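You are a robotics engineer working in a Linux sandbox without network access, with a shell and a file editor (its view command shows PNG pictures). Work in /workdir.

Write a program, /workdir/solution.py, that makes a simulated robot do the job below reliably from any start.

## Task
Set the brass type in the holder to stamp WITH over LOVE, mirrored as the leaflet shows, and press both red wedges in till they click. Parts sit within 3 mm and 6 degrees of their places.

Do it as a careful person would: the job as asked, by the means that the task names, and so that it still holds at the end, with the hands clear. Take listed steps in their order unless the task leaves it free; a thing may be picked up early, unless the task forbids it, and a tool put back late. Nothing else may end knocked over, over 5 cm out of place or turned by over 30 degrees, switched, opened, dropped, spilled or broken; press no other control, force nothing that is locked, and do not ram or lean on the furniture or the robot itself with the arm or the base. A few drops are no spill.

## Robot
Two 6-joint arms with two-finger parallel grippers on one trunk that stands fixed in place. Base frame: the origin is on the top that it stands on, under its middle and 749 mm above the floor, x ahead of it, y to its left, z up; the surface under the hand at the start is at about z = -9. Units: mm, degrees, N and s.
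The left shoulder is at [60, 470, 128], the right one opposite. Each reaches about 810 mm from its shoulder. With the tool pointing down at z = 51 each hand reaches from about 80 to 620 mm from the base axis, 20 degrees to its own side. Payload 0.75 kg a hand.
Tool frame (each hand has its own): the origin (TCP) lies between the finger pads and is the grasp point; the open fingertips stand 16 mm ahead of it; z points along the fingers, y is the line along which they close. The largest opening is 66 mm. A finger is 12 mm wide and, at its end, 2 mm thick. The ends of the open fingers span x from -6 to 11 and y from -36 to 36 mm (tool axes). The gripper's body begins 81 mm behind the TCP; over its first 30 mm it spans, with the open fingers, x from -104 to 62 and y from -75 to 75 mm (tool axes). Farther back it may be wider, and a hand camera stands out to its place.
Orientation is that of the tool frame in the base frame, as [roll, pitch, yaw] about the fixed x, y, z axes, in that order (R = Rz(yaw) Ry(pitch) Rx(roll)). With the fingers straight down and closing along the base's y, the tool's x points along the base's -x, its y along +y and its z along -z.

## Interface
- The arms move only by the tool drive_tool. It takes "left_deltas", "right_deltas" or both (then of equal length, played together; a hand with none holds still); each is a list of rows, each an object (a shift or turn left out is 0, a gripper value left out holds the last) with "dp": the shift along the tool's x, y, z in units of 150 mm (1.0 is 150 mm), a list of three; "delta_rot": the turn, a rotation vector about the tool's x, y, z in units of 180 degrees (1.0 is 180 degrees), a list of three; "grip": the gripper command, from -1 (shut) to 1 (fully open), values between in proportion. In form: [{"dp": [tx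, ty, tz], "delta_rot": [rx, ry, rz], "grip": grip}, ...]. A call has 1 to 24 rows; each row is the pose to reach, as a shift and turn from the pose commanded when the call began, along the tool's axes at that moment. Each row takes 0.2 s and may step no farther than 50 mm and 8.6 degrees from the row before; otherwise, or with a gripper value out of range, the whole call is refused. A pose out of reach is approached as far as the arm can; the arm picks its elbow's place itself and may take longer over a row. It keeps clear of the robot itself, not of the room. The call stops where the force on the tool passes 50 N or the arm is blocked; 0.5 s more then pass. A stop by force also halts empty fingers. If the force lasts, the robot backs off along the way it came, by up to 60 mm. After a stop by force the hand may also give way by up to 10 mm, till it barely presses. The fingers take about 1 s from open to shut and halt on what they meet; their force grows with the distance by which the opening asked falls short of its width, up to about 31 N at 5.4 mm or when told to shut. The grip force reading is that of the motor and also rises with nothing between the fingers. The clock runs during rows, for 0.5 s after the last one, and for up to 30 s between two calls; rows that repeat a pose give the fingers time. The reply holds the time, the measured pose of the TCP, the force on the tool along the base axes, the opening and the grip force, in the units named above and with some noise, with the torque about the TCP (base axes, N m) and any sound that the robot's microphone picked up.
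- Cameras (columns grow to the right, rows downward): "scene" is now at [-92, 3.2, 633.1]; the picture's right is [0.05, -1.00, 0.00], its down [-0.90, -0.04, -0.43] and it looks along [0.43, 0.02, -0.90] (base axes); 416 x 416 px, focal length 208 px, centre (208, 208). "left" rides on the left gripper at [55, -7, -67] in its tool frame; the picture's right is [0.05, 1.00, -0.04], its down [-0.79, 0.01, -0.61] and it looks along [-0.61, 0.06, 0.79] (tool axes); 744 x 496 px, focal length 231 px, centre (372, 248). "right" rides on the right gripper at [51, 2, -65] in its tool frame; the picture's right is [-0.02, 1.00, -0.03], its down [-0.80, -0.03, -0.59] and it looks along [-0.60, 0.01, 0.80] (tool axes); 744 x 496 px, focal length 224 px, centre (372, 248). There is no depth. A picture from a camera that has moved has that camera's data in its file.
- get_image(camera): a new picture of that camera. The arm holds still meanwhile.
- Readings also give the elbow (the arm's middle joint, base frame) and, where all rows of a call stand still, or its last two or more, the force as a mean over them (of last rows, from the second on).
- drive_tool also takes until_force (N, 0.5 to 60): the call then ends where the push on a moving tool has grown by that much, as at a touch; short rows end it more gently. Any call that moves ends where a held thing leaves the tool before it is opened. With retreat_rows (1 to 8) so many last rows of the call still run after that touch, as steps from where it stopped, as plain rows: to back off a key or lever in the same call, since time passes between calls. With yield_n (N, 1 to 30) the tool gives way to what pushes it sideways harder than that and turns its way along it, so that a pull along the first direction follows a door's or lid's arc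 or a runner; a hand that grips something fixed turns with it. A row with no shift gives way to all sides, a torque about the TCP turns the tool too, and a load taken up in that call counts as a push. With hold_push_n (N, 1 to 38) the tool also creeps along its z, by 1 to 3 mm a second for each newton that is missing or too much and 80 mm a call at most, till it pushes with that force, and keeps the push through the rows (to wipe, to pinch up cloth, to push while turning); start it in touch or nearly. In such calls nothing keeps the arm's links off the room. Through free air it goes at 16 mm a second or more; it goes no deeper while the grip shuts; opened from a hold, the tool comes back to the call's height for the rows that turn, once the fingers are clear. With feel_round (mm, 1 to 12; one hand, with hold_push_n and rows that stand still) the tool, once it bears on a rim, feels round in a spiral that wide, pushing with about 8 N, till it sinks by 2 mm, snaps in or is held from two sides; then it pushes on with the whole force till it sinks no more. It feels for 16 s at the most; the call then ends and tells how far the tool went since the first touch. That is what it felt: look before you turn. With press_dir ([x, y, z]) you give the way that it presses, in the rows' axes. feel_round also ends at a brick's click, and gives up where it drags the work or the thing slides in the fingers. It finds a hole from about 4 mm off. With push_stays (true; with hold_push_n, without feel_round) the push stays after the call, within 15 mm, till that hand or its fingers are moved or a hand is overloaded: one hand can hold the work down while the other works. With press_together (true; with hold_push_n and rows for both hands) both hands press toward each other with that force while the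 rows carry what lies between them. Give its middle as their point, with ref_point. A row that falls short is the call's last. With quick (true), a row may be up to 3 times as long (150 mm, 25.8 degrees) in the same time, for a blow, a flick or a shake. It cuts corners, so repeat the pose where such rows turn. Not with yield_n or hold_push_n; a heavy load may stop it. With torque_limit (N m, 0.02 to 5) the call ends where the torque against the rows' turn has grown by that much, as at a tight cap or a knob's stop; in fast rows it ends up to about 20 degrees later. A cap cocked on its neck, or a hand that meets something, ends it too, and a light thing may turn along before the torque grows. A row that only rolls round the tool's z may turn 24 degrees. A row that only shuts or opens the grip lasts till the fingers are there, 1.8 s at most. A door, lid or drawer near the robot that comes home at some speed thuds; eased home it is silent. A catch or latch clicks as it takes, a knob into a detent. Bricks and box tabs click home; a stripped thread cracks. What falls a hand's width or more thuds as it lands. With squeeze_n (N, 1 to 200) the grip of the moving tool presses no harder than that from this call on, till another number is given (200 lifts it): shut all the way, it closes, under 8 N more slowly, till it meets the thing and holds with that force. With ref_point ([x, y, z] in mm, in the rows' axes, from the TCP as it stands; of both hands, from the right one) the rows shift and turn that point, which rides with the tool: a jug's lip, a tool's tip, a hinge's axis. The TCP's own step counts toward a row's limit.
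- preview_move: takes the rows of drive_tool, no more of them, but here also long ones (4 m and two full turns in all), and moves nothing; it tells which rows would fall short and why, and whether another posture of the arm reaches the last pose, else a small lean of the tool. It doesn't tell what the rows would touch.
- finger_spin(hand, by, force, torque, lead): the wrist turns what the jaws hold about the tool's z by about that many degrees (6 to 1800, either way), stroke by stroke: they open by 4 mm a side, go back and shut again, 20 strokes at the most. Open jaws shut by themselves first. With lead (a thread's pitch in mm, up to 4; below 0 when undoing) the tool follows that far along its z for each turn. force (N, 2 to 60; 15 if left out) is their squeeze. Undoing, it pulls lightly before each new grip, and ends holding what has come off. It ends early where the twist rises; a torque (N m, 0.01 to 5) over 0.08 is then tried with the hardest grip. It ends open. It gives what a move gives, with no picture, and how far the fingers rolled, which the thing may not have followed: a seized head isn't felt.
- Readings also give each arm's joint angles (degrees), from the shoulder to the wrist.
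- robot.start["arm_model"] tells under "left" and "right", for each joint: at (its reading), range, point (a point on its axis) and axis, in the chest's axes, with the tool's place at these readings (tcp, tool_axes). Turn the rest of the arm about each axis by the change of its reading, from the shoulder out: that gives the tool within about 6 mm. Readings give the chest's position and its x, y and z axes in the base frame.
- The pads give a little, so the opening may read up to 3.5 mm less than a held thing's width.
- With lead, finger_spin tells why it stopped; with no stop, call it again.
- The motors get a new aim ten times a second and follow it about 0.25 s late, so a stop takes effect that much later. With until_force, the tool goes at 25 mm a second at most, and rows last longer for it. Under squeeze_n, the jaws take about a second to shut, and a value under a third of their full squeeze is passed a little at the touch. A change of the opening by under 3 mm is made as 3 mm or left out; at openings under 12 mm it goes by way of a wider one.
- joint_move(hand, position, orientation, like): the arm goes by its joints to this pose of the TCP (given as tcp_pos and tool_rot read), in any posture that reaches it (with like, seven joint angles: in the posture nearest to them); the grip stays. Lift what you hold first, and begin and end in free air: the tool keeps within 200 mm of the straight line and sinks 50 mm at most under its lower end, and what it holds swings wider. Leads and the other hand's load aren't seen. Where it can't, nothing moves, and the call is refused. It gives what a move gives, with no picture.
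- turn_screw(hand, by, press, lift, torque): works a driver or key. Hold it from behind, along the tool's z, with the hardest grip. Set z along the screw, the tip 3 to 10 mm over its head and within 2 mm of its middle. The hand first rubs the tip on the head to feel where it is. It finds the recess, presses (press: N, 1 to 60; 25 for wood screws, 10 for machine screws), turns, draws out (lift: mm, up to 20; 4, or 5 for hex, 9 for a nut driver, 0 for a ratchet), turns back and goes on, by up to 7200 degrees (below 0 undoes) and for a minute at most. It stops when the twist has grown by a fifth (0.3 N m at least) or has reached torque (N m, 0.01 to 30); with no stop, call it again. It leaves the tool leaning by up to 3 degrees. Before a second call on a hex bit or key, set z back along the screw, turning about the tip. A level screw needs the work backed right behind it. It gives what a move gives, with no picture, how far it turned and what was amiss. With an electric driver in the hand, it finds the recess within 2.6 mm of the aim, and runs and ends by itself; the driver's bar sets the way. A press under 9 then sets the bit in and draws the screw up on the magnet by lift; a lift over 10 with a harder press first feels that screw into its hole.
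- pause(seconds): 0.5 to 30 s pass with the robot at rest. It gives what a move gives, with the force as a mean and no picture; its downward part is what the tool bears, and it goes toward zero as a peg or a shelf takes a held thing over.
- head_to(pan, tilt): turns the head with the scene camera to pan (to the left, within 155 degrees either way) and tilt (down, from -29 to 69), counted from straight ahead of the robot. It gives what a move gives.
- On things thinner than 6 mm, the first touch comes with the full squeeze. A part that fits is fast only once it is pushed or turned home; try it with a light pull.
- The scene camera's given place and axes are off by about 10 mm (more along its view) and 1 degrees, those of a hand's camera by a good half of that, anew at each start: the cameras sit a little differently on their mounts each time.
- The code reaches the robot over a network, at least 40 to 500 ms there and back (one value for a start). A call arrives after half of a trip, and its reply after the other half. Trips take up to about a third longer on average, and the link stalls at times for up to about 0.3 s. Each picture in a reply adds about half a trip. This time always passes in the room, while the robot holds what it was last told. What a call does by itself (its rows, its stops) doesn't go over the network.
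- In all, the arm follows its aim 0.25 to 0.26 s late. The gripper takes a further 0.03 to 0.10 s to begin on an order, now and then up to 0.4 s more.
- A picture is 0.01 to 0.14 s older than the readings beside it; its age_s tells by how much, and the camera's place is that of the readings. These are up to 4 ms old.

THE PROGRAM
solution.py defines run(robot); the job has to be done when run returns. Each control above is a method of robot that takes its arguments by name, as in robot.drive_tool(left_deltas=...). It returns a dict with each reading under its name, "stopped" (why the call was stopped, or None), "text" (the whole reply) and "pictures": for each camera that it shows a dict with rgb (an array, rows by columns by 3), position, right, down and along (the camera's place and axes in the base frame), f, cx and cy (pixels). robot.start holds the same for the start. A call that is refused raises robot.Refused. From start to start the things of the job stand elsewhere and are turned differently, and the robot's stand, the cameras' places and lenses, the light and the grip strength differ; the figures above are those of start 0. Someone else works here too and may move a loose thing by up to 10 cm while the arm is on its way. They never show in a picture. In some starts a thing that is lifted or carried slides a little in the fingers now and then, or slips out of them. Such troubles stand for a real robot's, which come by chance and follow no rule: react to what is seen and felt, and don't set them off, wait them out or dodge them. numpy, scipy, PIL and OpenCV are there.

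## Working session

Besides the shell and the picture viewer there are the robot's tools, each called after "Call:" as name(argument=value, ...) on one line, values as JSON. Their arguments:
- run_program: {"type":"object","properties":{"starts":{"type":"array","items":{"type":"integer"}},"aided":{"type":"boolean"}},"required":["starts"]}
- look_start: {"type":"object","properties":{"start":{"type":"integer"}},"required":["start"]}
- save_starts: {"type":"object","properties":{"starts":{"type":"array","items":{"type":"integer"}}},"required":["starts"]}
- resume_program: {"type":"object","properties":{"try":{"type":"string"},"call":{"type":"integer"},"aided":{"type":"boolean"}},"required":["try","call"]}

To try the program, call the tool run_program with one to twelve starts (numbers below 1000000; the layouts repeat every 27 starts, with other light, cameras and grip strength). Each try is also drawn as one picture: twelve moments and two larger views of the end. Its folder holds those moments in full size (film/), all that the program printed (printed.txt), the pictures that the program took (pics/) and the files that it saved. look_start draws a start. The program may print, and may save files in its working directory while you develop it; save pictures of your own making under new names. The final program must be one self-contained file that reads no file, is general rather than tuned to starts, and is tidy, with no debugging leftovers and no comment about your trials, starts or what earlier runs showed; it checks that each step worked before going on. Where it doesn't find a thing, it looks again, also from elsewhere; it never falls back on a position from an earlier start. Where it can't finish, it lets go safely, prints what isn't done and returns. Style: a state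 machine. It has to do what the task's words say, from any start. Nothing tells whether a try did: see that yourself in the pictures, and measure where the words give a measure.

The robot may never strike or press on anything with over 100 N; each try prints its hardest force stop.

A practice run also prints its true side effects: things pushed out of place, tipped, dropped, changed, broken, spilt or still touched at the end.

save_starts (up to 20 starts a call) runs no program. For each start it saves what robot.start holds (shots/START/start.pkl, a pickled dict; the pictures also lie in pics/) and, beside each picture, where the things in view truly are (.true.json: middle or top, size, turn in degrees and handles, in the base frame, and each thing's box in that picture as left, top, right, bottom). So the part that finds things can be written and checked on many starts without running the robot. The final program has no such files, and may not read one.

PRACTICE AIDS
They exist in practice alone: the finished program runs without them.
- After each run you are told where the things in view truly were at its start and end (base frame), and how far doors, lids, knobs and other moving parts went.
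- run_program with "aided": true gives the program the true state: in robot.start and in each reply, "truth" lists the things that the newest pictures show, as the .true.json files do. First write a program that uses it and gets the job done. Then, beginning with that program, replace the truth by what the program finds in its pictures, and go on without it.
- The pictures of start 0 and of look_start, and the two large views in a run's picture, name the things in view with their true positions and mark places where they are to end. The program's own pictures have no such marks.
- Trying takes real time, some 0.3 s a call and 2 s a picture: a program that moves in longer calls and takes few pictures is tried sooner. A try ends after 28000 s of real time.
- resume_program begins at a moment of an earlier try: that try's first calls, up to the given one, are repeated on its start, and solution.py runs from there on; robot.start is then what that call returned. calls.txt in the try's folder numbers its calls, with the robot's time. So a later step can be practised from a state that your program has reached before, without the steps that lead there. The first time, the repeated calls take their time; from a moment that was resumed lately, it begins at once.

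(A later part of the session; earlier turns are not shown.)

```bash
cd /workdir; ls; ls shots/0 shots/0/pics; python3 - <<'E'
import json,glob
for s in range(40):
    th={}
    for c in ['scene','left','right']:
        for t in json.load(open(f'shots/{s}/pics/000_{c}.true.json'))['things']:
            th[(t['name'],tuple(t['centre']))]=t
    print('---',s)
    for k,t in sorted(th.items()):
        if 'letter' in t['name']: continue
        print('  ',t['name'],t['centre'],t['size'],t['yaw'],t['tilt'],t['foot_top_z'], [k for k in t if k not in ('name','centre','size','yaw','tilt','foot_top_z','box')])
    print('  ',' '.join(f"{t['name'][7]}({t['centre'][0]:.0f},{t['centre'][1]:.0f},{t['yaw']:.0f},{t['tilt']}|{t['size'][0]:.0f}x{t['size'][1]:.0f}x{t['size'][2]:.0f})" for k,t in sorted(th.items()) if 'letter' in t['name']))
E
```

```text
pics
runs
shots
start0
shots/0:
pics
start.pkl

shots/0/pics:
000_left.json
000_left.png
000_left.true.json
000_right.json
000_right.png
000_right.true.json
000_scene.json
000_scene.png
000_scene.true.json
--- 0
   glue remover bottle [502.0, 401.0, 104.0] [99.0, 52.0, 225.0] 125.0 0 [-9.0, 216.0] []
   locking wedge [341.0, 411.0, 7.0] [17.0, 26.0, 22.0] -95.0 0 [-4.0, 18.0] []
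   locking wedge [443.0, 82.0, -1.0] [17.0, 26.0, 22.0] -25.0 90 [-9.0, 8.0] []
   wooden type tray [270.0, 342.0, -5.0] [242.0, 217.0, 8.0] -93.0 0 [-9.0, 0.0] []
   wooden type tray [311.0, -278.0, -5.0] [242.0, 217.0, 8.0] -80.0 0 [-9.0, 0.0] []
   a(222,344,-93,0|28x26x23) e(373,-330,-100,0|18x26x24) f(346,-198,-80,0|17x27x24) h(248,-228,98,0|24x26x24) i(338,-258,-118,0|12x26x24) l(269,-291,153,0|20x26x24) n(315,266,-93,0|22x26x22) o(269,-361,-166,0|23x26x24) t(250,419,175,0|21x26x24) v(233,279,35,0|27x26x24) w(339,341,14,0|31x26x24)
--- 1
   locking wedge [324.0, 415.0, 8.0] [17.0, 26.0, 23.0] 83.0 0 [-3.0, 19.0] []
   locking wedge [430.0, 17.0, 0.0] [17.0, 26.0, 23.0] 62.0 90 [-8.0, 8.0] []
   type setting leaflet [589.0, 131.0, 116.0] [394.0, 181.0, 249.0] -83.0 0 [-8.0, 240.0] []
   wooden type tray [304.0, 330.0, -4.0] [270.0, 190.0, 9.0] -82.0 0 [-8.0, 1.0] []
   wooden type tray [330.0, -294.0, -4.0] [270.0, 190.0, 9.0] -53.0 0 [-8.0, 1.0] []
   a(262,324,-82,0|28x26x22) e(410,-305,36,0|18x26x24) f(316,-203,-53,0|16x25x24) h(360,-389,-25,0|24x26x24) i(384,-257,13,0|13x26x24) l(284,-298,80,0|20x26x24) n(358,256,-82,0|21x25x25) o(275,412,-126,0|24x26x24) t(224,-243,58,0|21x26x24) v(282,229,-11,0|27x26x24) w(361,318,-39,0|31x26x24)
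--- 2
   glue remover bottle [443.0, 543.0, 110.0] [99.0, 52.0, 225.0] 161.0 0 [-3.0, 222.0] []
   locking wedge [154.0, 282.0, 5.0] [16.0, 24.0, 21.0] 163.0 90 [-3.0, 13.0] []
   locking wedge [371.0, -336.0, 13.0] [16.0, 24.0, 21.0] -124.0 0 [2.0, 23.0] []
   wooden type tray [310.0, 346.0, 2.0] [258.0, 208.0, 8.0] -71.0 0 [-3.0, 6.0] []
   wooden type tray [331.0, -264.0, 2.0] [258.0, 208.0, 8.0] -83.0 0 [-3.0, 6.0] []
   a(265,331,-71,0|26x24x22) e(296,-274,16,0|17x24x23) f(368,-182,-83,0|17x27x25) h(226,399,-2,0|23x24x23) i(388,-247,-27,0|12x24x23) l(272,-185,85,0|19x24x23) n(379,288,-71,0|20x24x22) o(293,266,-33,0|22x24x23) t(320,438,49,0|20x24x23) v(281,-338,89,0|25x24x23) w(333,373,46,0|29x24x23)
--- 3
   locking wedge [214.0, 92.0, 1.0] [16.0, 25.0, 22.0] 98.0 90 [-7.0, 9.0] []
   locking wedge [287.0, -393.0, 9.0] [16.0, 25.0, 22.0] 49.0 0 [-2.0, 19.0] []
   type setting leaflet [579.0, 44.0, 120.0] [402.0, 184.0, 254.0] -88.0 0 [-7.0, 247.0] []
   wooden type tray [284.0, -305.0, -3.0] [244.0, 187.0, 9.0] -128.0 0 [-7.0, 1.0] []
   wooden type tray [351.0, 304.0, -3.0] [244.0, 187.0, 9.0] -96.0 0 [-7.0, 1.0] []
   a(309,309,-96,0|26x24x23) e(236,-276,-7,0|18x25x24) f(362,-274,-128,0|17x26x22) h(311,-222,6,0|23x25x24) i(332,-321,-134,0|12x25x24) l(397,383,36,0|19x25x24) n(385,227,-96,0|20x23x22) o(291,251,98,0|23x25x24) t(337,368,93,0|20x25x24) v(228,-336,-102,0|26x25x24) w(386,286,-5,0|30x25x24)
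--- 4
   locking wedge [254.0, 319.0, 8.0] [16.0, 25.0, 22.0] 156.0 0 [-3.0, 19.0] []
   locking wedge [366.0, -2.0, 0.0] [16.0, 25.0, 22.0] -34.0 90 [-8.0, 8.0] []
   type setting leaflet [542.0, 73.0, 129.0] [433.0, 199.0, 274.0] -87.0 0 [-8.0, 266.0] []
   wooden type tray [236.0, 262.0, -3.0] [239.0, 208.0, 9.0] -78.0 0 [-8.0, 1.0] []
   wooden type tray [296.0, -269.0, -3.0] [239.0, 208.0, 9.0] -86.0 0 [-8.0, 1.0] []
   a(190,252,-78,0|27x25x24) e(324,-341,-13,0|18x25x23) f(338,-194,-86,0|17x26x22) h(149,327,-121,0|23x25x23) i(349,-247,72,0|12x25x23) l(213,163,-73,0|19x25x23) n(296,201,-78,0|20x23x23) o(252,-281,161,0|23x25x23) t(251,-204,76,0|20x25x23) v(256,-327,112,0|26x25x23) w(260,260,56,0|30x25x23)
--- 5
   framed proof [581.0, -312.0, 41.0] [142.0, 67.0, 96.0] -60.0 0 [-7.0, 89.0] []
   glue remover bottle [527.0, 449.0, 105.0] [99.0, 52.0, 225.0] 45.0 0 [-7.0, 217.0] []
   locking wedge [283.0, -325.0, 9.0] [17.0, 27.0, 23.0] 69.0 0 [-3.0, 20.0] []
   locking wedge [375.0, -31.0, 1.0] [17.0, 27.0, 23.0] -122.0 90 [-7.0, 10.0] []
   wooden type tray [266.0, -267.0, -3.0] [235.0, 195.0, 9.0] -95.0 0 [-7.0, 1.0] []
   wooden type tray [270.0, 354.0, -3.0] [235.0, 195.0, 9.0] -134.0 0 [-7.0, 1.0] []
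   a(238,384,-134,0|28x26x22) e(230,-246,-143,0|19x27x25) h(220,-179,-172,0|25x27x25) i(293,-279,29,0|13x27x25) l(334,364,-49,0|20x27x25) n(253,272,-134,0|22x26x23) o(212,-317,-45,0|24x27x25) t(179,346,150,0|21x27x25) v(288,447,-9,0|27x27x25) w(317,311,3,0|32x27x25)
--- 6
   glue bottle [449.0, -221.0, 84.0] [52.0, 52.0, 173.0] -164.0 0 [-3.0, 170.0] []
   locking wedge [264.0, -350.0, 12.0] [15.0, 24.0, 20.0] -107.0 0 [2.0, 22.0] []
   locking wedge [364.0, 71.0, 5.0] [15.0, 24.0, 20.0] 180.0 90 [-3.0, 12.0] []
   type setting leaflet [515.0, 126.0, 131.0] [425.0, 195.0, 268.0] -82.0 0 [-3.0, 265.0] []
   wooden type tray [236.0, -252.0, 2.0] [260.0, 192.0, 9.0] -92.0 0 [-3.0, 6.0] []
   a(208,361,-96,0|28x26x22) e(187,293,57,0|17x24x22) f(281,-176,-92,0|16x26x22) h(201,-152,6,0|22x24x22) i(289,-234,-97,0|11x24x22) l(190,-329,112,0|18x24x22) n(285,274,-96,0|20x24x24) o(291,408,109,0|21x24x22) t(204,-236,46,0|19x24x22) v(222,425,30,0|24x24x22) w(278,350,123,0|28x24x22)
--- 7
   locking wedge [346.0, -351.0, 12.0] [17.0, 27.0, 23.0] -69.0 0 [0.0, 23.0] []
   locking wedge [359.0, -82.0, 4.0] [17.0, 27.0, 23.0] -125.0 90 [-5.0, 12.0] []
   type setting leaflet [550.0, -4.0, 121.0] [399.0, 183.0, 252.0] -97.0 0 [-5.0, 247.0] []
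   wooden type tray [281.0, -278.0, 0.0] [256.0, 206.0, 9.0] -88.0 0 [-5.0, 4.0] []
   wooden type tray [321.0, 272.0, 0.0] [256.0, 206.0, 9.0] -95.0 0 [-5.0, 4.0] []
   a(275,276,-95,0|28x26x23) e(294,355,-32,0|19x27x25) f(324,-199,-88,0|16x25x23) h(230,-209,-71,0|25x27x25) i(325,-295,-10,0|13x27x25) l(256,217,165,0|20x27x25) n(361,192,-95,0|21x25x22) o(253,-266,-166,0|24x27x25) t(364,344,-11,0|22x27x25) v(237,-342,29,0|27x27x25) w(343,272,125,0|32x27x25)
--- 8
   locking wedge [283.0, 338.0, 11.0] [17.0, 26.0, 22.0] 64.0 0 [0.0, 22.0] []
   locking wedge [375.0, -34.0, 3.0] [17.0, 26.0, 22.0] 174.0 90 [-5.0, 11.0] []
   type setting leaflet [551.0, 27.0, 131.0] [431.0, 198.0, 273.0] -96.0 0 [-5.0, 267.0] []
   wooden type tray [236.0, 257.0, -1.0] [246.0, 186.0, 9.0] -82.0 0 [-5.0, 4.0] []
   wooden type tray [283.0, -229.0, -1.0] [246.0, 186.0, 9.0] -102.0 0 [-5.0, 4.0] []
   a(194,251,-82,0|26x24x24) e(289,-329,-80,0|18x26x24) f(340,-166,-102,0|17x26x25) h(205,168,-88,0|24x26x24) i(304,-259,46,0|13x26x24) l(227,-231,26,0|20x26x24) n(287,189,-82,0|22x26x24) o(206,314,95,0|23x26x24) t(254,-131,-98,0|21x26x24) v(207,-296,167,0|27x26x24) w(255,245,119,0|31x26x24)
--- 9
   locking wedge [149.0, 192.0, 1.0] [15.0, 23.0, 20.0] -56.0 90 [-7.0, 8.0] []
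   locking wedge [447.0, 421.0, 8.0] [15.0, 23.0, 20.0] -39.0 0 [-2.0, 18.0] []
   type setting leaflet [607.0, 65.0, 127.0] [424.0, 195.0, 268.0] -94.0 0 [-7.0, 261.0] []
   wooden type tray [233.0, -242.0, -2.0] [269.0, 205.0, 9.0] -92.0 0 [-7.0, 2.0] []
   wooden type tray [409.0, 348.0, -2.0] [269.0, 205.0, 9.0] -95.0 0 [-7.0, 2.0] []
   a(363,352,-95,0|28x26x22) e(169,-260,167,0|16x23x22) f(282,-163,-92,0|17x26x23) h(367,450,-14,0|22x23x22) i(266,-262,131,0|11x23x22) l(268,-317,-179,0|18x23x22) n(448,264,-95,0|20x23x24) o(182,-309,18,0|21x23x22) t(333,259,-137,0|19x23x22) v(185,-179,-56,0|24x23x22) w(426,351,-172,0|28x23x22)
--- 10
   framed proof [596.0, -240.0, 46.0] [142.0, 67.0, 96.0] -93.0 0 [-2.0, 94.0] []
   glue bottle [463.0, 375.0, 85.0] [52.0, 52.0, 173.0] -13.0 0 [-2.0, 172.0] []
   glue remover bottle [442.0, -292.0, 111.0] [99.0, 52.0, 225.0] -43.0 0 [-2.0, 223.0] []
   locking wedge [155.0, 171.0, 6.0] [16.0, 25.0, 22.0] -62.0 90 [-2.0, 15.0] []
   locking wedge [301.0, -292.0, 14.0] [16.0, 25.0, 22.0] 109.0 0 [3.0, 25.0] []
   wooden type tray [290.0, 373.0, 3.0] [244.0, 186.0, 9.0] -88.0 0 [-2.0, 7.0] []
   a(248,372,-88,0|27x25x22) e(210,-221,84,0|18x25x24) h(201,-133,-2,0|23x25x24) i(307,-208,66,0|12x25x24) l(303,445,140,0|19x25x24) n(335,302,-88,0|22x26x23) o(255,306,107,0|23x25x24) t(259,421,-105,0|20x25x24) v(186,-280,109,0|26x25x24) w(326,386,146,0|31x25x24)
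--- 11
   framed proof [620.0, -402.0, 37.0] [138.0, 65.0, 94.0] -84.0 0 [-10.0, 84.0] []
   locking wedge [315.0, -285.0, 6.0] [17.0, 26.0, 23.0] -65.0 0 [-5.0, 18.0] []
   locking wedge [501.0, 127.0, -1.0] [17.0, 26.0, 23.0] 73.0 90 [-10.0, 7.0] []
   wooden type tray [275.0, -201.0, -5.0] [240.0, 200.0, 9.0] -92.0 0 [-10.0, -1.0] []
   wooden type tray [323.0, 348.0, -5.0] [240.0, 200.0, 9.0] -76.0 0 [-10.0, -1.0] []
   a(279,337,-76,0|26x25x24) e(240,-194,-108,0|19x26x25) f(323,-131,-92,0|17x27x23) h(230,-140,2,0|24x26x25) i(313,-225,4,0|13x26x25) l(288,265,127,0|20x26x25) n(384,289,-76,0|20x24x24) o(252,409,-72,0|24x26x25) t(352,417,69,0|21x26x25) v(235,-256,168,0|27x26x25) w(375,338,39,0|32x26x25)
--- 12
   glue bottle [207.0, 154.0, 80.0] [52.0, 52.0, 173.0] 67.0 0 [-6.0, 167.0] []
   locking wedge [156.0, 24.0, 2.0] [16.0, 24.0, 21.0] -9.0 90 [-6.0, 9.0] []
   locking wedge [286.0, -257.0, 10.0] [16.0, 24.0, 21.0] -105.0 0 [-1.0, 20.0] []
   wooden type tray [276.0, 349.0, -1.0] [261.0, 186.0, 10.0] -88.0 0 [-6.0, 4.0] []
   wooden type tray [338.0, -241.0, -1.0] [261.0, 186.0, 10.0] -84.0 0 [-6.0, 4.0] []
   a(235,347,-88,0|27x25x24) e(258,273,-80,0|17x24x23) f(372,-159,-84,0|16x26x22) h(223,411,156,0|22x24x23) i(364,-249,-164,0|12x24x23) l(337,420,23,0|18x24x23) n(321,272,-88,0|20x24x23) o(329,-329,-113,0|22x24x23) t(378,-320,-78,0|19x24x23) v(295,-179,102,0|25x24x23) w(327,328,-69,0|29x24x23)
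--- 13
   framed proof [435.0, -310.0, 44.0] [141.0, 67.0, 95.0] -106.0 0 [-4.0, 92.0] []
   glue remover bottle [457.0, 495.0, 109.0] [99.0, 52.0, 225.0] -31.0 0 [-4.0, 221.0] []
   locking wedge [160.0, -282.0, 13.0] [17.0, 27.0, 23.0] -110.0 0 [1.0, 24.0] []
   locking wedge [328.0, 42.0, 5.0] [17.0, 27.0, 23.0] -49.0 90 [-4.0, 13.0] []
   type setting leaflet [482.0, 61.0, 123.0] [402.0, 184.0, 254.0] -91.0 0 [-4.0, 250.0] []
   wooden type tray [257.0, 314.0, 1.0] [236.0, 193.0, 9.0] -103.0 0 [-4.0, 6.0] []
   a(214,324,-103,0|26x24x22) e(40,-228,-54,0|19x27x25) h(219,400,128,0|24x27x25) i(106,-225,-41,0|13x27x25) l(309,345,-125,0|20x27x25) n(283,235,-103,0|21x25x25) o(43,-171,-51,0|24x27x25) t(190,278,-10,0|21x27x25) v(77,-308,163,0|27x27x25) w(297,279,-144,0|32x27x25)
--- 14
   framed proof [593.0, -324.0, 46.0] [141.0, 67.0, 96.0] -117.0 0 [-2.0, 94.0] []
   glue bottle [405.0, 560.0, 84.0] [52.0, 52.0, 173.0] 78.0 0 [-2.0, 171.0] []
   glue remover bottle [515.0, 457.0, 110.0] [99.0, 52.0, 225.0] -101.0 0 [-2.0, 223.0] []
   locking wedge [376.0, 25.0, 6.0] [16.0, 25.0, 22.0] -83.0 90 [-2.0, 14.0] []
   locking wedge [380.0, -304.0, 13.0] [16.0, 25.0, 22.0] -150.0 0 [3.0, 24.0] []
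   wooden type tray [303.0, 328.0, 2.0] [252.0, 187.0, 8.0] -76.0 0 [-2.0, 6.0] []
   wooden type tray [315.0, -262.0, 2.0] [252.0, 187.0, 8.0] -72.0 0 [-2.0, 6.0] []
   a(262,318,-76,0|27x25x23) e(278,235,-166,0|18x25x23) h(294,-329,-116,0|23x25x23) i(344,-267,-177,0|12x25x23) l(273,-288,-69,0|19x25x23) o(263,-179,174,0|23x25x23) t(303,401,-157,0|20x25x23) v(227,379,145,0|26x25x23) w(340,358,-16,0|30x25x23)
--- 15
   glue bottle [150.0, -220.0, 80.0] [52.0, 52.0, 173.0] -131.0 0 [-6.0, 167.0] []
   locking wedge [364.0, 17.0, 1.0] [15.0, 24.0, 20.0] -157.0 90 [-6.0, 9.0] []
   locking wedge [367.0, -366.0, 9.0] [15.0, 24.0, 20.0] 99.0 0 [-1.0, 19.0] []
   wooden type tray [288.0, 291.0, -1.0] [245.0, 192.0, 9.0] -95.0 0 [-6.0, 3.0] []
   wooden type tray [326.0, -281.0, -1.0] [245.0, 192.0, 9.0] -88.0 0 [-6.0, 3.0] []
   a(244,294,-95,0|25x23x24) e(299,-282,-162,0|17x24x22) f(367,-206,-88,0|16x24x25) h(262,365,134,0|22x24x22) i(378,-285,148,0|11x24x22) l(324,346,-51,0|18x24x22) n(325,214,-95,0|22x26x23) o(260,205,-160,0|21x24x22) t(283,-191,-24,0|19x24x22) v(290,-364,170,0|24x24x22) w(335,303,-154,0|28x24x22)
--- 16
   framed proof [609.0, -210.0, 45.0] [152.0, 72.0, 103.0] -147.0 0 [-7.0, 96.0] []
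   glue remover bottle [524.0, 478.0, 105.0] [99.0, 52.0, 225.0] -22.0 0 [-7.0, 218.0] []
   locking wedge [121.0, 71.0, 1.0] [17.0, 26.0, 22.0] 177.0 90 [-7.0, 10.0] []
   locking wedge [330.0, -282.0, 10.0] [17.0, 26.0, 22.0] 39.0 0 [-2.0, 21.0] []
   wooden type tray [268.0, -222.0, -2.0] [268.0, 208.0, 10.0] -85.0 0 [-7.0, 3.0] []
   wooden type tray [290.0, 346.0, -2.0] [268.0, 208.0, 10.0] -84.0 0 [-7.0, 3.0] []
   a(244,341,-84,0|28x26x25) e(229,-198,-175,0|18x26x24) h(217,-324,-102,0|24x26x24) i(321,-229,166,0|13x26x24) l(350,423,43,0|20x26x24) n(346,271,-84,0|21x24x22) o(253,278,175,0|23x26x24) t(234,404,119,0|21x26x24) v(211,-141,124,0|27x26x24) w(345,324,50,0|31x26x24)
--- 17
   locking wedge [320.0, 340.0, 12.0] [17.0, 27.0, 23.0] -32.0 0 [1.0, 24.0] []
   locking wedge [442.0, 202.0, 4.0] [17.0, 27.0, 23.0] -21.0 90 [-5.0, 13.0] []
   type setting leaflet [607.0, -12.0, 136.0] [445.0, 204.0, 281.0] -91.0 0 [-5.0, 277.0] []
   wooden type tray [242.0, 290.0, 0.0] [244.0, 204.0, 9.0] -107.0 0 [-5.0, 5.0] []
   wooden type tray [289.0, -292.0, 0.0] [244.0, 204.0, 9.0] -94.0 0 [-5.0, 5.0] []
   a(198,303,-107,0|26x24x24) e(306,-375,134,0|19x27x25) f(340,-222,-94,0|16x24x22) h(254,-231,-11,0|25x27x25) i(325,-278,-81,0|13x27x25) l(250,-287,102,0|20x27x25) n(265,207,-107,0|20x23x23) o(209,377,-154,0|24x27x25) t(163,212,123,0|21x27x25) v(239,-348,154,0|27x27x25) w(295,269,167,0|32x27x25)
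--- 18
   glue bottle [438.0, -197.0, 84.0] [52.0, 52.0, 173.0] 47.0 0 [-2.0, 171.0] []
   glue bottle [464.0, -359.0, 84.0] [52.0, 52.0, 173.0] 51.0 0 [-2.0, 171.0] []
   locking wedge [225.0, 150.0, 6.0] [17.0, 26.0, 22.0] -12.0 90 [-2.0, 15.0] []
   locking wedge [306.0, -291.0, 14.0] [17.0, 26.0, 22.0] -61.0 0 [3.0, 25.0] []
   type setting leaflet [532.0, 134.0, 136.0] [438.0, 201.0, 277.0] -92.0 0 [-2.0, 275.0] []
   wooden type tray [249.0, -226.0, 2.0] [239.0, 190.0, 9.0] -90.0 0 [-2.0, 7.0] []
   e(343,389,-113,0|18x26x24) f(292,-154,-90,0|16x24x22) h(267,384,67,0|24x26x24) i(291,-251,164,0|13x26x24) l(223,-206,-137,0|20x26x24) n(323,256,-100,0|21x25x24) o(255,277,142,0|23x26x24) t(208,-140,-95,0|21x26x24) v(199,-306,-156,0|27x26x24) w(315,341,107,0|31x26x24)
--- 19
   glue remover bottle [525.0, 434.0, 107.0] [99.0, 52.0, 225.0] 16.0 0 [-5.0, 219.0] []
   locking wedge [353.0, 391.0, 10.0] [16.0, 25.0, 21.0] -120.0 0 [0.0, 21.0] []
   locking wedge [489.0, 273.0, 2.0] [16.0, 25.0, 21.0] -116.0 90 [-5.0, 10.0] []
   wooden type tray [234.0, -177.0, -1.0] [242.0, 214.0, 9.0] -117.0 0 [-5.0, 4.0] []
   wooden type tray [319.0, 300.0, -1.0] [242.0, 214.0, 9.0] -93.0 0 [-5.0, 4.0] []
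   a(271,303,-93,0|28x26x24) e(190,-131,-146,0|17x25x23) f(310,-135,-117,0|16x24x22) h(261,382,132,0|23x25x23) i(282,-187,-117,0|12x25x23) l(261,-267,-15,0|19x25x23) n(363,225,-93,0|22x25x23) o(136,-229,-170,0|22x25x23) t(267,231,66,0|20x25x23) v(239,-74,49,0|25x25x23) w(355,316,5,0|29x25x23)
--- 20
   locking wedge [188.0, -91.0, -1.0] [17.0, 26.0, 23.0] -34.0 90 [-9.0, 7.0] []
   locking wedge [314.0, -396.0, 7.0] [17.0, 26.0, 23.0] 125.0 0 [-4.0, 18.0] []
   type setting leaflet [564.0, 59.0, 124.0] [423.0, 194.0, 267.0] -92.0 0 [-9.0, 258.0] []
   wooden type tray [301.0, 257.0, -5.0] [243.0, 210.0, 9.0] -98.0 0 [-9.0, 0.0] []
   wooden type tray [315.0, -294.0, -5.0] [243.0, 210.0, 9.0] -116.0 0 [-9.0, 0.0] []
   a(254,263,-98,0|25x24x25) e(250,174,-2,0|18x26x24) f(389,-249,-116,0|16x25x24) h(219,-322,-66,0|24x26x24) i(336,-319,-43,0|13x26x24) l(263,-258,-33,0|20x26x24) n(337,178,-98,0|23x27x23) o(358,339,153,0|24x26x24) t(288,-212,-49,0|21x26x24) v(263,317,136,0|27x26x24) w(323,259,55,0|31x26x24)
--- 21
   locking wedge [277.0, -344.0, 10.0] [16.0, 26.0, 22.0] -34.0 0 [-1.0, 22.0] []
   locking wedge [348.0, -107.0, 3.0] [16.0, 26.0, 22.0] -114.0 90 [-5.0, 11.0] []
   type setting leaflet [540.0, 25.0, 117.0] [389.0, 178.0, 246.0] -91.0 0 [-5.0, 240.0] []
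   wooden type tray [241.0, -279.0, -1.0] [246.0, 199.0, 9.0] -90.0 0 [-5.0, 3.0] []
   wooden type tray [268.0, 286.0, -1.0] [246.0, 199.0, 9.0] -115.0 0 [-5.0, 3.0] []
   a(227,306,-115,0|27x25x24) e(350,336,176,0|18x26x24) f(286,-206,-90,0|17x26x24) h(183,-367,119,0|24x26x24) i(294,-264,-161,0|12x26x24) l(190,-290,78,0|20x26x24) n(277,201,-115,0|23x27x24) o(176,-209,-99,0|23x26x24) t(180,250,115,0|21x26x24) v(250,352,-138,0|26x26x24) w(317,248,-85,0|31x26x24)
--- 22
   locking wedge [306.0, 369.0, 9.0] [16.0, 25.0, 21.0] -23.0 0 [-2.0, 20.0] []
   locking wedge [431.0, -152.0, 1.0] [16.0, 25.0, 21.0] 40.0 90 [-7.0, 9.0] []
   type setting leaflet [584.0, -6.0, 126.0] [420.0, 193.0, 265.0] -89.0 0 [-7.0, 259.0] []
   wooden type tray [245.0, -231.0, -2.0] [234.0, 196.0, 9.0] -79.0 0 [-7.0, 3.0] []
   wooden type tray [279.0, 316.0, -2.0] [234.0, 196.0, 9.0] -80.0 0 [-7.0, 3.0] []
   a(235,309,-80,0|25x24x23) e(295,-288,-103,0|17x25x23) f(275,-153,-79,0|15x24x24) h(167,-175,-17,0|23x25x23) i(296,-235,105,0|12x25x23) l(233,254,-95,0|19x25x23) n(334,254,-80,0|21x24x22) o(206,355,76,0|22x25x23) t(219,-236,39,0|20x25x23) v(193,-323,-83,0|25x25x23) w(336,324,16,0|30x25x23)
--- 23
   locking wedge [238.0, 12.0, 7.0] [15.0, 23.0, 20.0] 136.0 90 [0.0, 15.0] []
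   locking wedge [317.0, 354.0, 15.0] [15.0, 23.0, 20.0] 41.0 0 [5.0, 25.0] []
   type setting leaflet [568.0, 42.0, 139.0] [440.0, 202.0, 278.0] -92.0 0 [0.0, 278.0] []
   wooden type tray [267.0, 302.0, 4.0] [253.0, 202.0, 9.0] -87.0 0 [0.0, 9.0] []
   wooden type tray [301.0, -274.0, 4.0] [253.0, 202.0, 9.0] -76.0 0 [0.0, 9.0] []
   a(222,300,-87,0|29x27x22) e(201,238,43,0|16x23x22) f(327,-189,-76,0|17x27x23) h(233,356,-93,0|21x23x22) i(334,-284,-77,0|11x23x22) l(272,-281,168,0|18x23x22) n(316,228,-87,0|23x27x23) o(264,-383,35,0|21x23x22) t(344,-327,-80,0|19x23x22) v(247,-208,-25,0|24x23x22) w(332,305,-107,0|28x23x22)
--- 24
   locking wedge [168.0, 207.0, 6.0] [17.0, 26.0, 22.0] 110.0 90 [-3.0, 14.0] []
   locking wedge [365.0, -273.0, 14.0] [17.0, 26.0, 22.0] 94.0 0 [3.0, 25.0] []
   type setting leaflet [545.0, 60.0, 138.0] [446.0, 204.0, 282.0] -85.0 0 [-3.0, 279.0] []
   wooden type tray [272.0, 393.0, 2.0] [254.0, 210.0, 9.0] -94.0 0 [-3.0, 7.0] []
   wooden type tray [308.0, -200.0, 2.0] [254.0, 210.0, 9.0] -74.0 0 [-3.0, 7.0] []
   a(225,397,-94,0|29x27x23) e(215,331,114,0|18x26x24) f(333,-114,-74,0|16x25x23) h(258,-127,139,0|24x26x24) i(361,-163,-82,0|12x26x24) l(262,-203,-16,0|20x26x24) n(313,314,-94,0|20x23x24) o(245,473,-175,0|23x26x24) t(338,473,-154,0|21x26x24) v(283,-295,-62,0|27x26x24) w(340,375,88,0|31x26x24)
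--- 25
   locking wedge [236.0, -216.0, 8.0] [15.0, 24.0, 21.0] 134.0 0 [-2.0, 18.0] []
   locking wedge [407.0, -14.0, 0.0] [15.0, 24.0, 21.0] -9.0 90 [-7.0, 8.0] []
   type setting leaflet [583.0, 99.0, 119.0] [401.0, 184.0, 253.0] -85.0 0 [-7.0, 246.0] []
   wooden type tray [265.0, -216.0, -3.0] [267.0, 202.0, 9.0] -52.0 0 [-7.0, 2.0] []
   wooden type tray [292.0, 385.0, -3.0] [267.0, 202.0, 9.0] -81.0 0 [-7.0, 2.0] []
   a(247,378,-81,0|25x23x22) e(263,314,28,0|17x24x22) f(251,-125,-52,0|17x26x22) h(152,-190,-101,0|22x24x22) i(277,-180,-68,0|11x24x22) l(311,476,98,0|18x24x22) n(349,313,-81,0|21x24x24) o(233,465,-75,0|21x24x22) t(359,-260,66,0|19x24x22) v(286,-294,138,0|24x24x22) w(352,383,119,0|29x24x22)
--- 26
   locking wedge [178.0, 179.0, -2.0] [16.0, 24.0, 21.0] -151.0 90 [-9.0, 6.0] []
   locking wedge [345.0, -339.0, 6.0] [16.0, 24.0, 21.0] 85.0 0 [-4.0, 17.0] []
   type setting leaflet [547.0, 69.0, 132.0] [448.0, 206.0, 283.0] -85.0 0 [-9.0, 274.0] []
   wooden type tray [295.0, 361.0, -5.0] [268.0, 188.0, 9.0] -94.0 0 [-9.0, 0.0] []
   wooden type tray [300.0, -255.0, -5.0] [268.0, 188.0, 9.0] -79.0 0 [-9.0, 0.0] []
   a(253,364,-94,0|25x23x24) e(346,429,-165,0|17x24x23) f(327,-168,-79,0|15x24x23) h(267,-326,-166,0|22x24x23) i(327,-263,-153,0|12x24x23) l(266,-247,133,0|19x24x23) n(332,278,-94,0|20x23x22) o(248,451,5,0|22x24x23) t(256,256,2,0|19x24x23) v(246,-196,-63,0|25x24x23) w(325,341,-50,0|29x24x23)
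--- 27
   framed proof [637.0, -291.0, 44.0] [157.0, 74.0, 107.0] -55.0 0 [-9.0, 98.0] []
   glue remover bottle [502.0, 401.0, 104.0] [99.0, 52.0, 225.0] 125.0 0 [-9.0, 216.0] []
   locking wedge [341.0, 410.0, 7.0] [17.0, 26.0, 22.0] -95.0 0 [-4.0, 18.0] []
   locking wedge [443.0, 82.0, -1.0] [17.0, 26.0, 22.0] -25.0 90 [-9.0, 8.0] []
   wooden type tray [271.0, 341.0, -5.0] [242.0, 217.0, 8.0] -93.0 0 [-9.0, 0.0] []
   wooden type tray [311.0, -278.0, -5.0] [242.0, 217.0, 8.0] -80.0 0 [-9.0, 0.0] []
   a(222,344,-93,0|28x26x23) e(373,-330,-100,0|18x26x24) h(248,-229,98,0|24x26x24) i(338,-258,-118,0|12x26x24) l(269,-291,153,0|20x26x24) n(315,266,-93,0|22x26x22) o(269,-361,-167,0|23x26x24) t(250,419,175,0|21x26x24) v(233,279,35,0|27x26x24) w(339,341,14,0|31x26x24)
--- 28
   locking wedge [324.0, 415.0, 8.0] [17.0, 26.0, 23.0] 83.0 0 [-3.0, 19.0] []
   locking wedge [430.0, 17.0, 0.0] [17.0, 26.0, 23.0] 62.0 90 [-8.0, 8.0] []
   type setting leaflet [589.0, 131.0, 116.0] [394.0, 181.0, 249.0] -83.0 0 [-8.0, 240.0] []
   wooden type tray [304.0, 330.0, -4.0] [270.0, 190.0, 9.0] -82.0 0 [-8.0, 1.0] []
   wooden type tray [330.0, -294.0, -4.0] [270.0, 190.0, 9.0] -53.0 0 [-8.0, 1.0] []
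   a(262,324,-82,0|28x26x22) e(410,-305,36,0|18x26x24) f(316,-203,-53,0|16x25x24) h(360,-389,-25,0|24x26x24) i(384,-257,13,0|13x26x24) l(284,-298,80,0|20x26x24) n(358,256,-82,0|21x25x25) o(275,412,-126,0|24x26x24) t(224,-243,58,0|21x26x24) v(282,229,-11,0|27x26x24) w(361,318,-39,0|31x26x24)
--- 29
   glue remover bottle [443.0, 544.0, 110.0] [99.0, 52.0, 225.0] 161.0 0 [-3.0, 222.0] []
   locking wedge [154.0, 282.0, 5.0] [16.0, 24.0, 21.0] 163.0 90 [-3.0, 13.0] []
   locking wedge [372.0, -336.0, 13.0] [16.0, 24.0, 21.0] -124.0 0 [2.0, 23.0] []
   wooden type tray [309.0, 346.0, 2.0] [258.0, 208.0, 8.0] -71.0 0 [-3.0, 6.0] []
   wooden type tray [331.0, -264.0, 2.0] [258.0, 208.0, 8.0] -83.0 0 [-3.0, 6.0] []
   a(265,331,-71,0|26x24x22) e(296,-273,16,0|17x24x23) f(368,-181,-83,0|17x27x25) h(226,399,-2,0|23x24x23) i(388,-247,-27,0|12x24x23) l(272,-185,85,0|19x24x23) n(379,288,-71,0|20x24x22) o(292,266,-33,0|22x24x23) t(320,438,49,0|20x24x23) v(281,-338,89,0|25x24x23) w(333,373,46,0|29x24x23)
--- 30
   locking wedge [214.0, 92.0, 1.0] [16.0, 25.0, 22.0] 98.0 90 [-7.0, 9.0] []
   locking wedge [287.0, -393.0, 9.0] [16.0, 25.0, 22.0] 49.0 0 [-2.0, 19.0] []
   type setting leaflet [579.0, 44.0, 120.0] [402.0, 184.0, 254.0] -88.0 0 [-7.0, 247.0] []
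   wooden type tray [284.0, -305.0, -3.0] [244.0, 187.0, 9.0] -128.0 0 [-7.0, 1.0] []
   wooden type tray [351.0, 304.0, -3.0] [244.0, 187.0, 9.0] -96.0 0 [-7.0, 1.0] []
   a(309,309,-96,0|26x24x23) e(236,-276,-7,0|18x25x24) f(362,-274,-128,0|17x26x22) h(311,-222,6,0|23x25x24) i(332,-321,-134,0|12x25x24) l(397,383,36,0|19x25x24) n(385,227,-96,0|20x23x22) o(291,251,98,0|23x25x24) t(337,368,93,0|20x25x24) v(228,-336,-102,0|26x25x24) w(386,286,-5,0|30x25x24)
--- 31
   framed proof [556.0, -312.0, 43.0] [151.0, 71.0, 102.0] -117.0 0 [-8.0, 94.0] []
   locking wedge [254.0, 319.0, 8.0] [16.0, 25.0, 22.0] 156.0 0 [-3.0, 19.0] []
   locking wedge [366.0, -2.0, 0.0] [16.0, 25.0, 22.0] -34.0 90 [-8.0, 8.0] []
   type setting leaflet [542.0, 73.0, 129.0] [433.0, 199.0, 274.0] -87.0 0 [-8.0, 266.0] []
   wooden type tray [236.0, 262.0, -3.0] [239.0, 208.0, 9.0] -78.0 0 [-8.0, 1.0] []
   wooden type tray [296.0, -269.0, -3.0] [239.0, 208.0, 9.0] -86.0 0 [-8.0, 1.0] []
   e(324,-341,-13,0|18x25x23) f(338,-194,-86,0|17x26x22) h(149,327,-121,0|23x25x23) i(349,-247,72,0|12x25x23) l(213,163,-73,0|19x25x23) n(296,201,-78,0|20x23x23) o(252,-281,161,0|23x25x23) t(251,-204,76,0|20x25x23) v(256,-327,112,0|26x25x23) w(260,260,56,0|30x25x23)
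--- 32
   framed proof [581.0, -312.0, 41.0] [142.0, 67.0, 96.0] -60.0 0 [-7.0, 89.0] []
   glue remover bottle [527.0, 449.0, 105.0] [99.0, 52.0, 225.0] 45.0 0 [-7.0, 217.0] []
   locking wedge [283.0, -325.0, 9.0] [17.0, 27.0, 23.0] 69.0 0 [-3.0, 20.0] []
   locking wedge [375.0, -31.0, 1.0] [17.0, 27.0, 23.0] -122.0 90 [-7.0, 10.0] []
   wooden type tray [266.0, -267.0, -3.0] [235.0, 195.0, 9.0] -95.0 0 [-7.0, 1.0] []
   wooden type tray [270.0, 354.0, -3.0] [235.0, 195.0, 9.0] -134.0 0 [-7.0, 1.0] []
   a(238,384,-134,0|28x26x22) e(230,-246,-143,0|19x27x25) h(220,-179,-172,0|25x27x25) i(293,-279,29,0|13x27x25) l(334,364,-49,0|20x27x25) n(253,272,-134,0|22x26x23) o(212,-317,-45,0|24x27x25) t(179,346,150,0|21x27x25) v(288,447,-9,0|27x27x25) w(317,311,3,0|32x27x25)
--- 33
   glue bottle [449.0, -221.0, 84.0] [52.0, 52.0, 173.0] -164.0 0 [-3.0, 170.0] []
   locking wedge [264.0, -349.0, 12.0] [15.0, 24.0, 20.0] -107.0 0 [2.0, 22.0] []
   locking wedge [364.0, 72.0, 5.0] [15.0, 24.0, 20.0] 180.0 90 [-3.0, 12.0] []
   type setting leaflet [515.0, 126.0, 131.0] [425.0, 195.0, 268.0] -82.0 0 [-3.0, 265.0] []
   wooden type tray [251.0, 356.0, 2.0] [260.0, 192.0, 9.0] -96.0 0 [-3.0, 6.0] []
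   a(208,361,-96,0|28x26x22) e(187,293,57,0|17x24x22) f(282,-176,-92,0|16x26x22) h(202,-152,6,0|22x24x22) i(289,-234,-97,0|11x24x22) l(190,-329,112,0|18x24x22) n(285,274,-96,0|20x24x24) o(291,408,109,0|21x24x22) t(204,-236,46,0|19x24x22) v(222,425,30,0|24x24x22) w(278,350,123,0|28x24x22)
--- 34
   locking wedge [346.0, -351.0, 12.0] [17.0, 27.0, 23.0] -69.0 0 [0.0, 23.0] []
   locking wedge [359.0, -82.0, 4.0] [17.0, 27.0, 23.0] -125.0 90 [-5.0, 12.0] []
   type setting leaflet [550.0, -4.0, 121.0] [399.0, 183.0, 252.0] -97.0 0 [-5.0, 247.0] []
   wooden type tray [281.0, -278.0, 0.0] [256.0, 206.0, 9.0] -88.0 0 [-5.0, 4.0] []
   wooden type tray [321.0, 272.0, 0.0] [256.0, 206.0, 9.0] -95.0 0 [-5.0, 4.0] []
   a(275,276,-95,0|28x26x23) e(294,355,-32,0|19x27x25) f(324,-199,-88,0|16x25x23) h(230,-209,-71,0|25x27x25) i(325,-295,-10,0|13x27x25) l(256,217,165,0|20x27x25) n(361,192,-95,0|21x25x22) o(253,-266,-166,0|24x27x25) t(364,344,-11,0|22x27x25) v(237,-342,29,0|27x27x25) w(343,272,125,0|32x27x25)
--- 35
   framed proof [501.0, -335.0, 43.0] [142.0, 67.0, 96.0] -61.0 0 [-5.0, 91.0] []
   glue bottle [463.0, -445.0, 81.0] [52.0, 52.0, 173.0] 137.0 0 [-5.0, 168.0] []
   locking wedge [283.0, 337.0, 11.0] [17.0, 26.0, 22.0] 64.0 0 [0.0, 22.0] []
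   locking wedge [375.0, -34.0, 3.0] [17.0, 26.0, 22.0] 174.0 90 [-5.0, 11.0] []
   type setting leaflet [551.0, 27.0, 131.0] [431.0, 198.0, 273.0] -96.0 0 [-5.0, 267.0] []
   wooden type tray [283.0, -229.0, -1.0] [246.0, 186.0, 9.0] -102.0 0 [-5.0, 4.0] []
   e(288,-329,-80,0|18x26x24) f(340,-166,-102,0|17x26x25) h(206,168,-88,0|24x26x24) i(304,-259,46,0|13x26x24) l(227,-231,26,0|20x26x24) n(288,189,-82,0|22x26x24) o(206,314,95,0|23x26x24) t(254,-131,-98,0|21x26x24) v(207,-296,166,0|27x26x24) w(255,245,119,0|31x26x24)
--- 36
   locking wedge [149.0, 192.0, 1.0] [15.0, 23.0, 20.0] -56.0 90 [-7.0, 8.0] []
   locking wedge [447.0, 421.0, 8.0] [15.0, 23.0, 20.0] -39.0 0 [-2.0, 18.0] []
   type setting leaflet [607.0, 65.0, 127.0] [424.0, 195.0, 268.0] -94.0 0 [-7.0, 261.0] []
   wooden type tray [233.0, -242.0, -2.0] [269.0, 205.0, 9.0] -92.0 0 [-7.0, 2.0] []
   wooden type tray [409.0, 348.0, -2.0] [269.0, 205.0, 9.0] -95.0 0 [-7.0, 2.0] []
   a(363,352,-95,0|28x26x22) e(169,-260,167,0|16x23x22) f(282,-163,-92,0|17x26x23) h(367,450,-14,0|22x23x22) i(266,-262,131,0|11x23x22) l(268,-317,-179,0|18x23x22) n(448,264,-95,0|20x23x24) o(182,-309,18,0|21x23x22) t(333,259,-137,0|19x23x22) v(185,-179,-56,0|24x23x22) w(426,351,-172,0|28x23x22)
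--- 37
   framed proof [596.0, -240.0, 46.0] [142.0, 67.0, 96.0] -93.0 0 [-2.0, 94.0] []
   glue bottle [463.0, 375.0, 85.0] [52.0, 52.0, 173.0] -13.0 0 [-2.0, 172.0] []
   glue remover bottle [442.0, -292.0, 111.0] [99.0, 52.0, 225.0] -43.0 0 [-2.0, 223.0] []
   locking wedge [155.0, 171.0, 6.0] [16.0, 25.0, 22.0] -62.0 90 [-2.0, 15.0] []
   locking wedge [301.0, -292.0, 14.0] [16.0, 25.0, 22.0] 109.0 0 [3.0, 25.0] []
   wooden type tray [290.0, 373.0, 3.0] [244.0, 186.0, 9.0] -88.0 0 [-2.0, 7.0] []
   a(248,372,-88,0|27x25x22) e(210,-221,84,0|18x25x24) h(201,-133,-2,0|23x25x24) i(307,-208,66,0|12x25x24) l(303,445,140,0|19x25x24) n(335,302,-88,0|22x26x23) o(255,306,107,0|23x25x24) t(259,421,-105,0|20x25x24) v(186,-280,109,0|26x25x24) w(326,386,146,0|31x25x24)
--- 38
   locking wedge [315.0, -285.0, 6.0] [17.0, 26.0, 23.0] -65.0 0 [-5.0, 18.0] []
   locking wedge [501.0, 127.0, -1.0] [17.0, 26.0, 23.0] 73.0 90 [-10.0, 7.0] []
   type setting leaflet [626.0, -11.0, 130.0] [442.0, 202.0, 279.0] -96.0 0 [-10.0, 269.0] []
   wooden type tray [275.0, -202.0, -5.0] [240.0, 200.0, 9.0] -92.0 0 [-10.0, -1.0] []
   wooden type tray [323.0, 348.0, -5.0] [240.0, 200.0, 9.0] -76.0 0 [-10.0, -1.0] []
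   a(279,336,-76,0|26x25x24) e(240,-194,-108,0|19x26x25) f(323,-131,-92,0|17x27x23) h(230,-140,2,0|24x26x25) i(313,-225,4,0|13x26x25) l(288,265,127,0|20x26x25) n(384,289,-76,0|20x24x24) o(252,409,-72,0|24x26x25) t(352,417,69,0|21x26x25) v(235,-256,168,0|27x26x25) w(376,338,39,0|32x26x25)
--- 39
   glue bottle [207.0, 154.0, 80.0] [52.0, 52.0, 173.0] 67.0 0 [-6.0, 167.0] []
   locking wedge [156.0, 24.0, 2.0] [16.0, 24.0, 21.0] -9.0 90 [-6.0, 9.0] []
   locking wedge [286.0, -257.0, 10.0] [16.0, 24.0, 21.0] -105.0 0 [-1.0, 20.0] []
   wooden type tray [276.0, 349.0, -1.0] [261.0, 186.0, 10.0] -88.0 0 [-6.0, 4.0] []
   wooden type tray [338.0, -241.0, -1.0] [261.0, 186.0, 10.0] -84.0 0 [-6.0, 4.0] []
   a(235,347,-88,0|27x25x24) e(258,273,-80,0|17x24x23) f(372,-159,-84,0|16x26x22) h(223,411,156,0|22x24x23) i(364,-249,-164,0|12x24x23) l(337,420,23,0|18x24x23) n(321,272,-88,0|20x24x23) o(329,-329,-113,0|22x24x23) t(378,-320,-78,0|19x24x23) v(295,-179,102,0|25x24x23) w(327,328,-69,0|29x24x23)
```

```bash
cd /workdir; mkdir -p v; python3 - <<'E'
import pickle,cv2,numpy as np
for part in range(3):
    ims=[]
    for s in range(part*9,part*9+9):
        p=pickle.load(open(f'shots/{s}/start.pkl','rb'))['pictures']['scene']['rgb']
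        im=cv2.resize(p[20:300,20:400],None,fx=1.7,fy=1.7,interpolation=cv2.INTER_CUBIC)[...,::-1].copy()
        cv2.putText(im,str(s),(5,25),0,1,(0,0,255),2)
        ims.append(im)
    cv2.imwrite(f'v/scenes{part}.png',np.vstack([np.hstack(ims[i*3:i*3+3]) for i in range(3)]))
E
```

```text
(no output)
```

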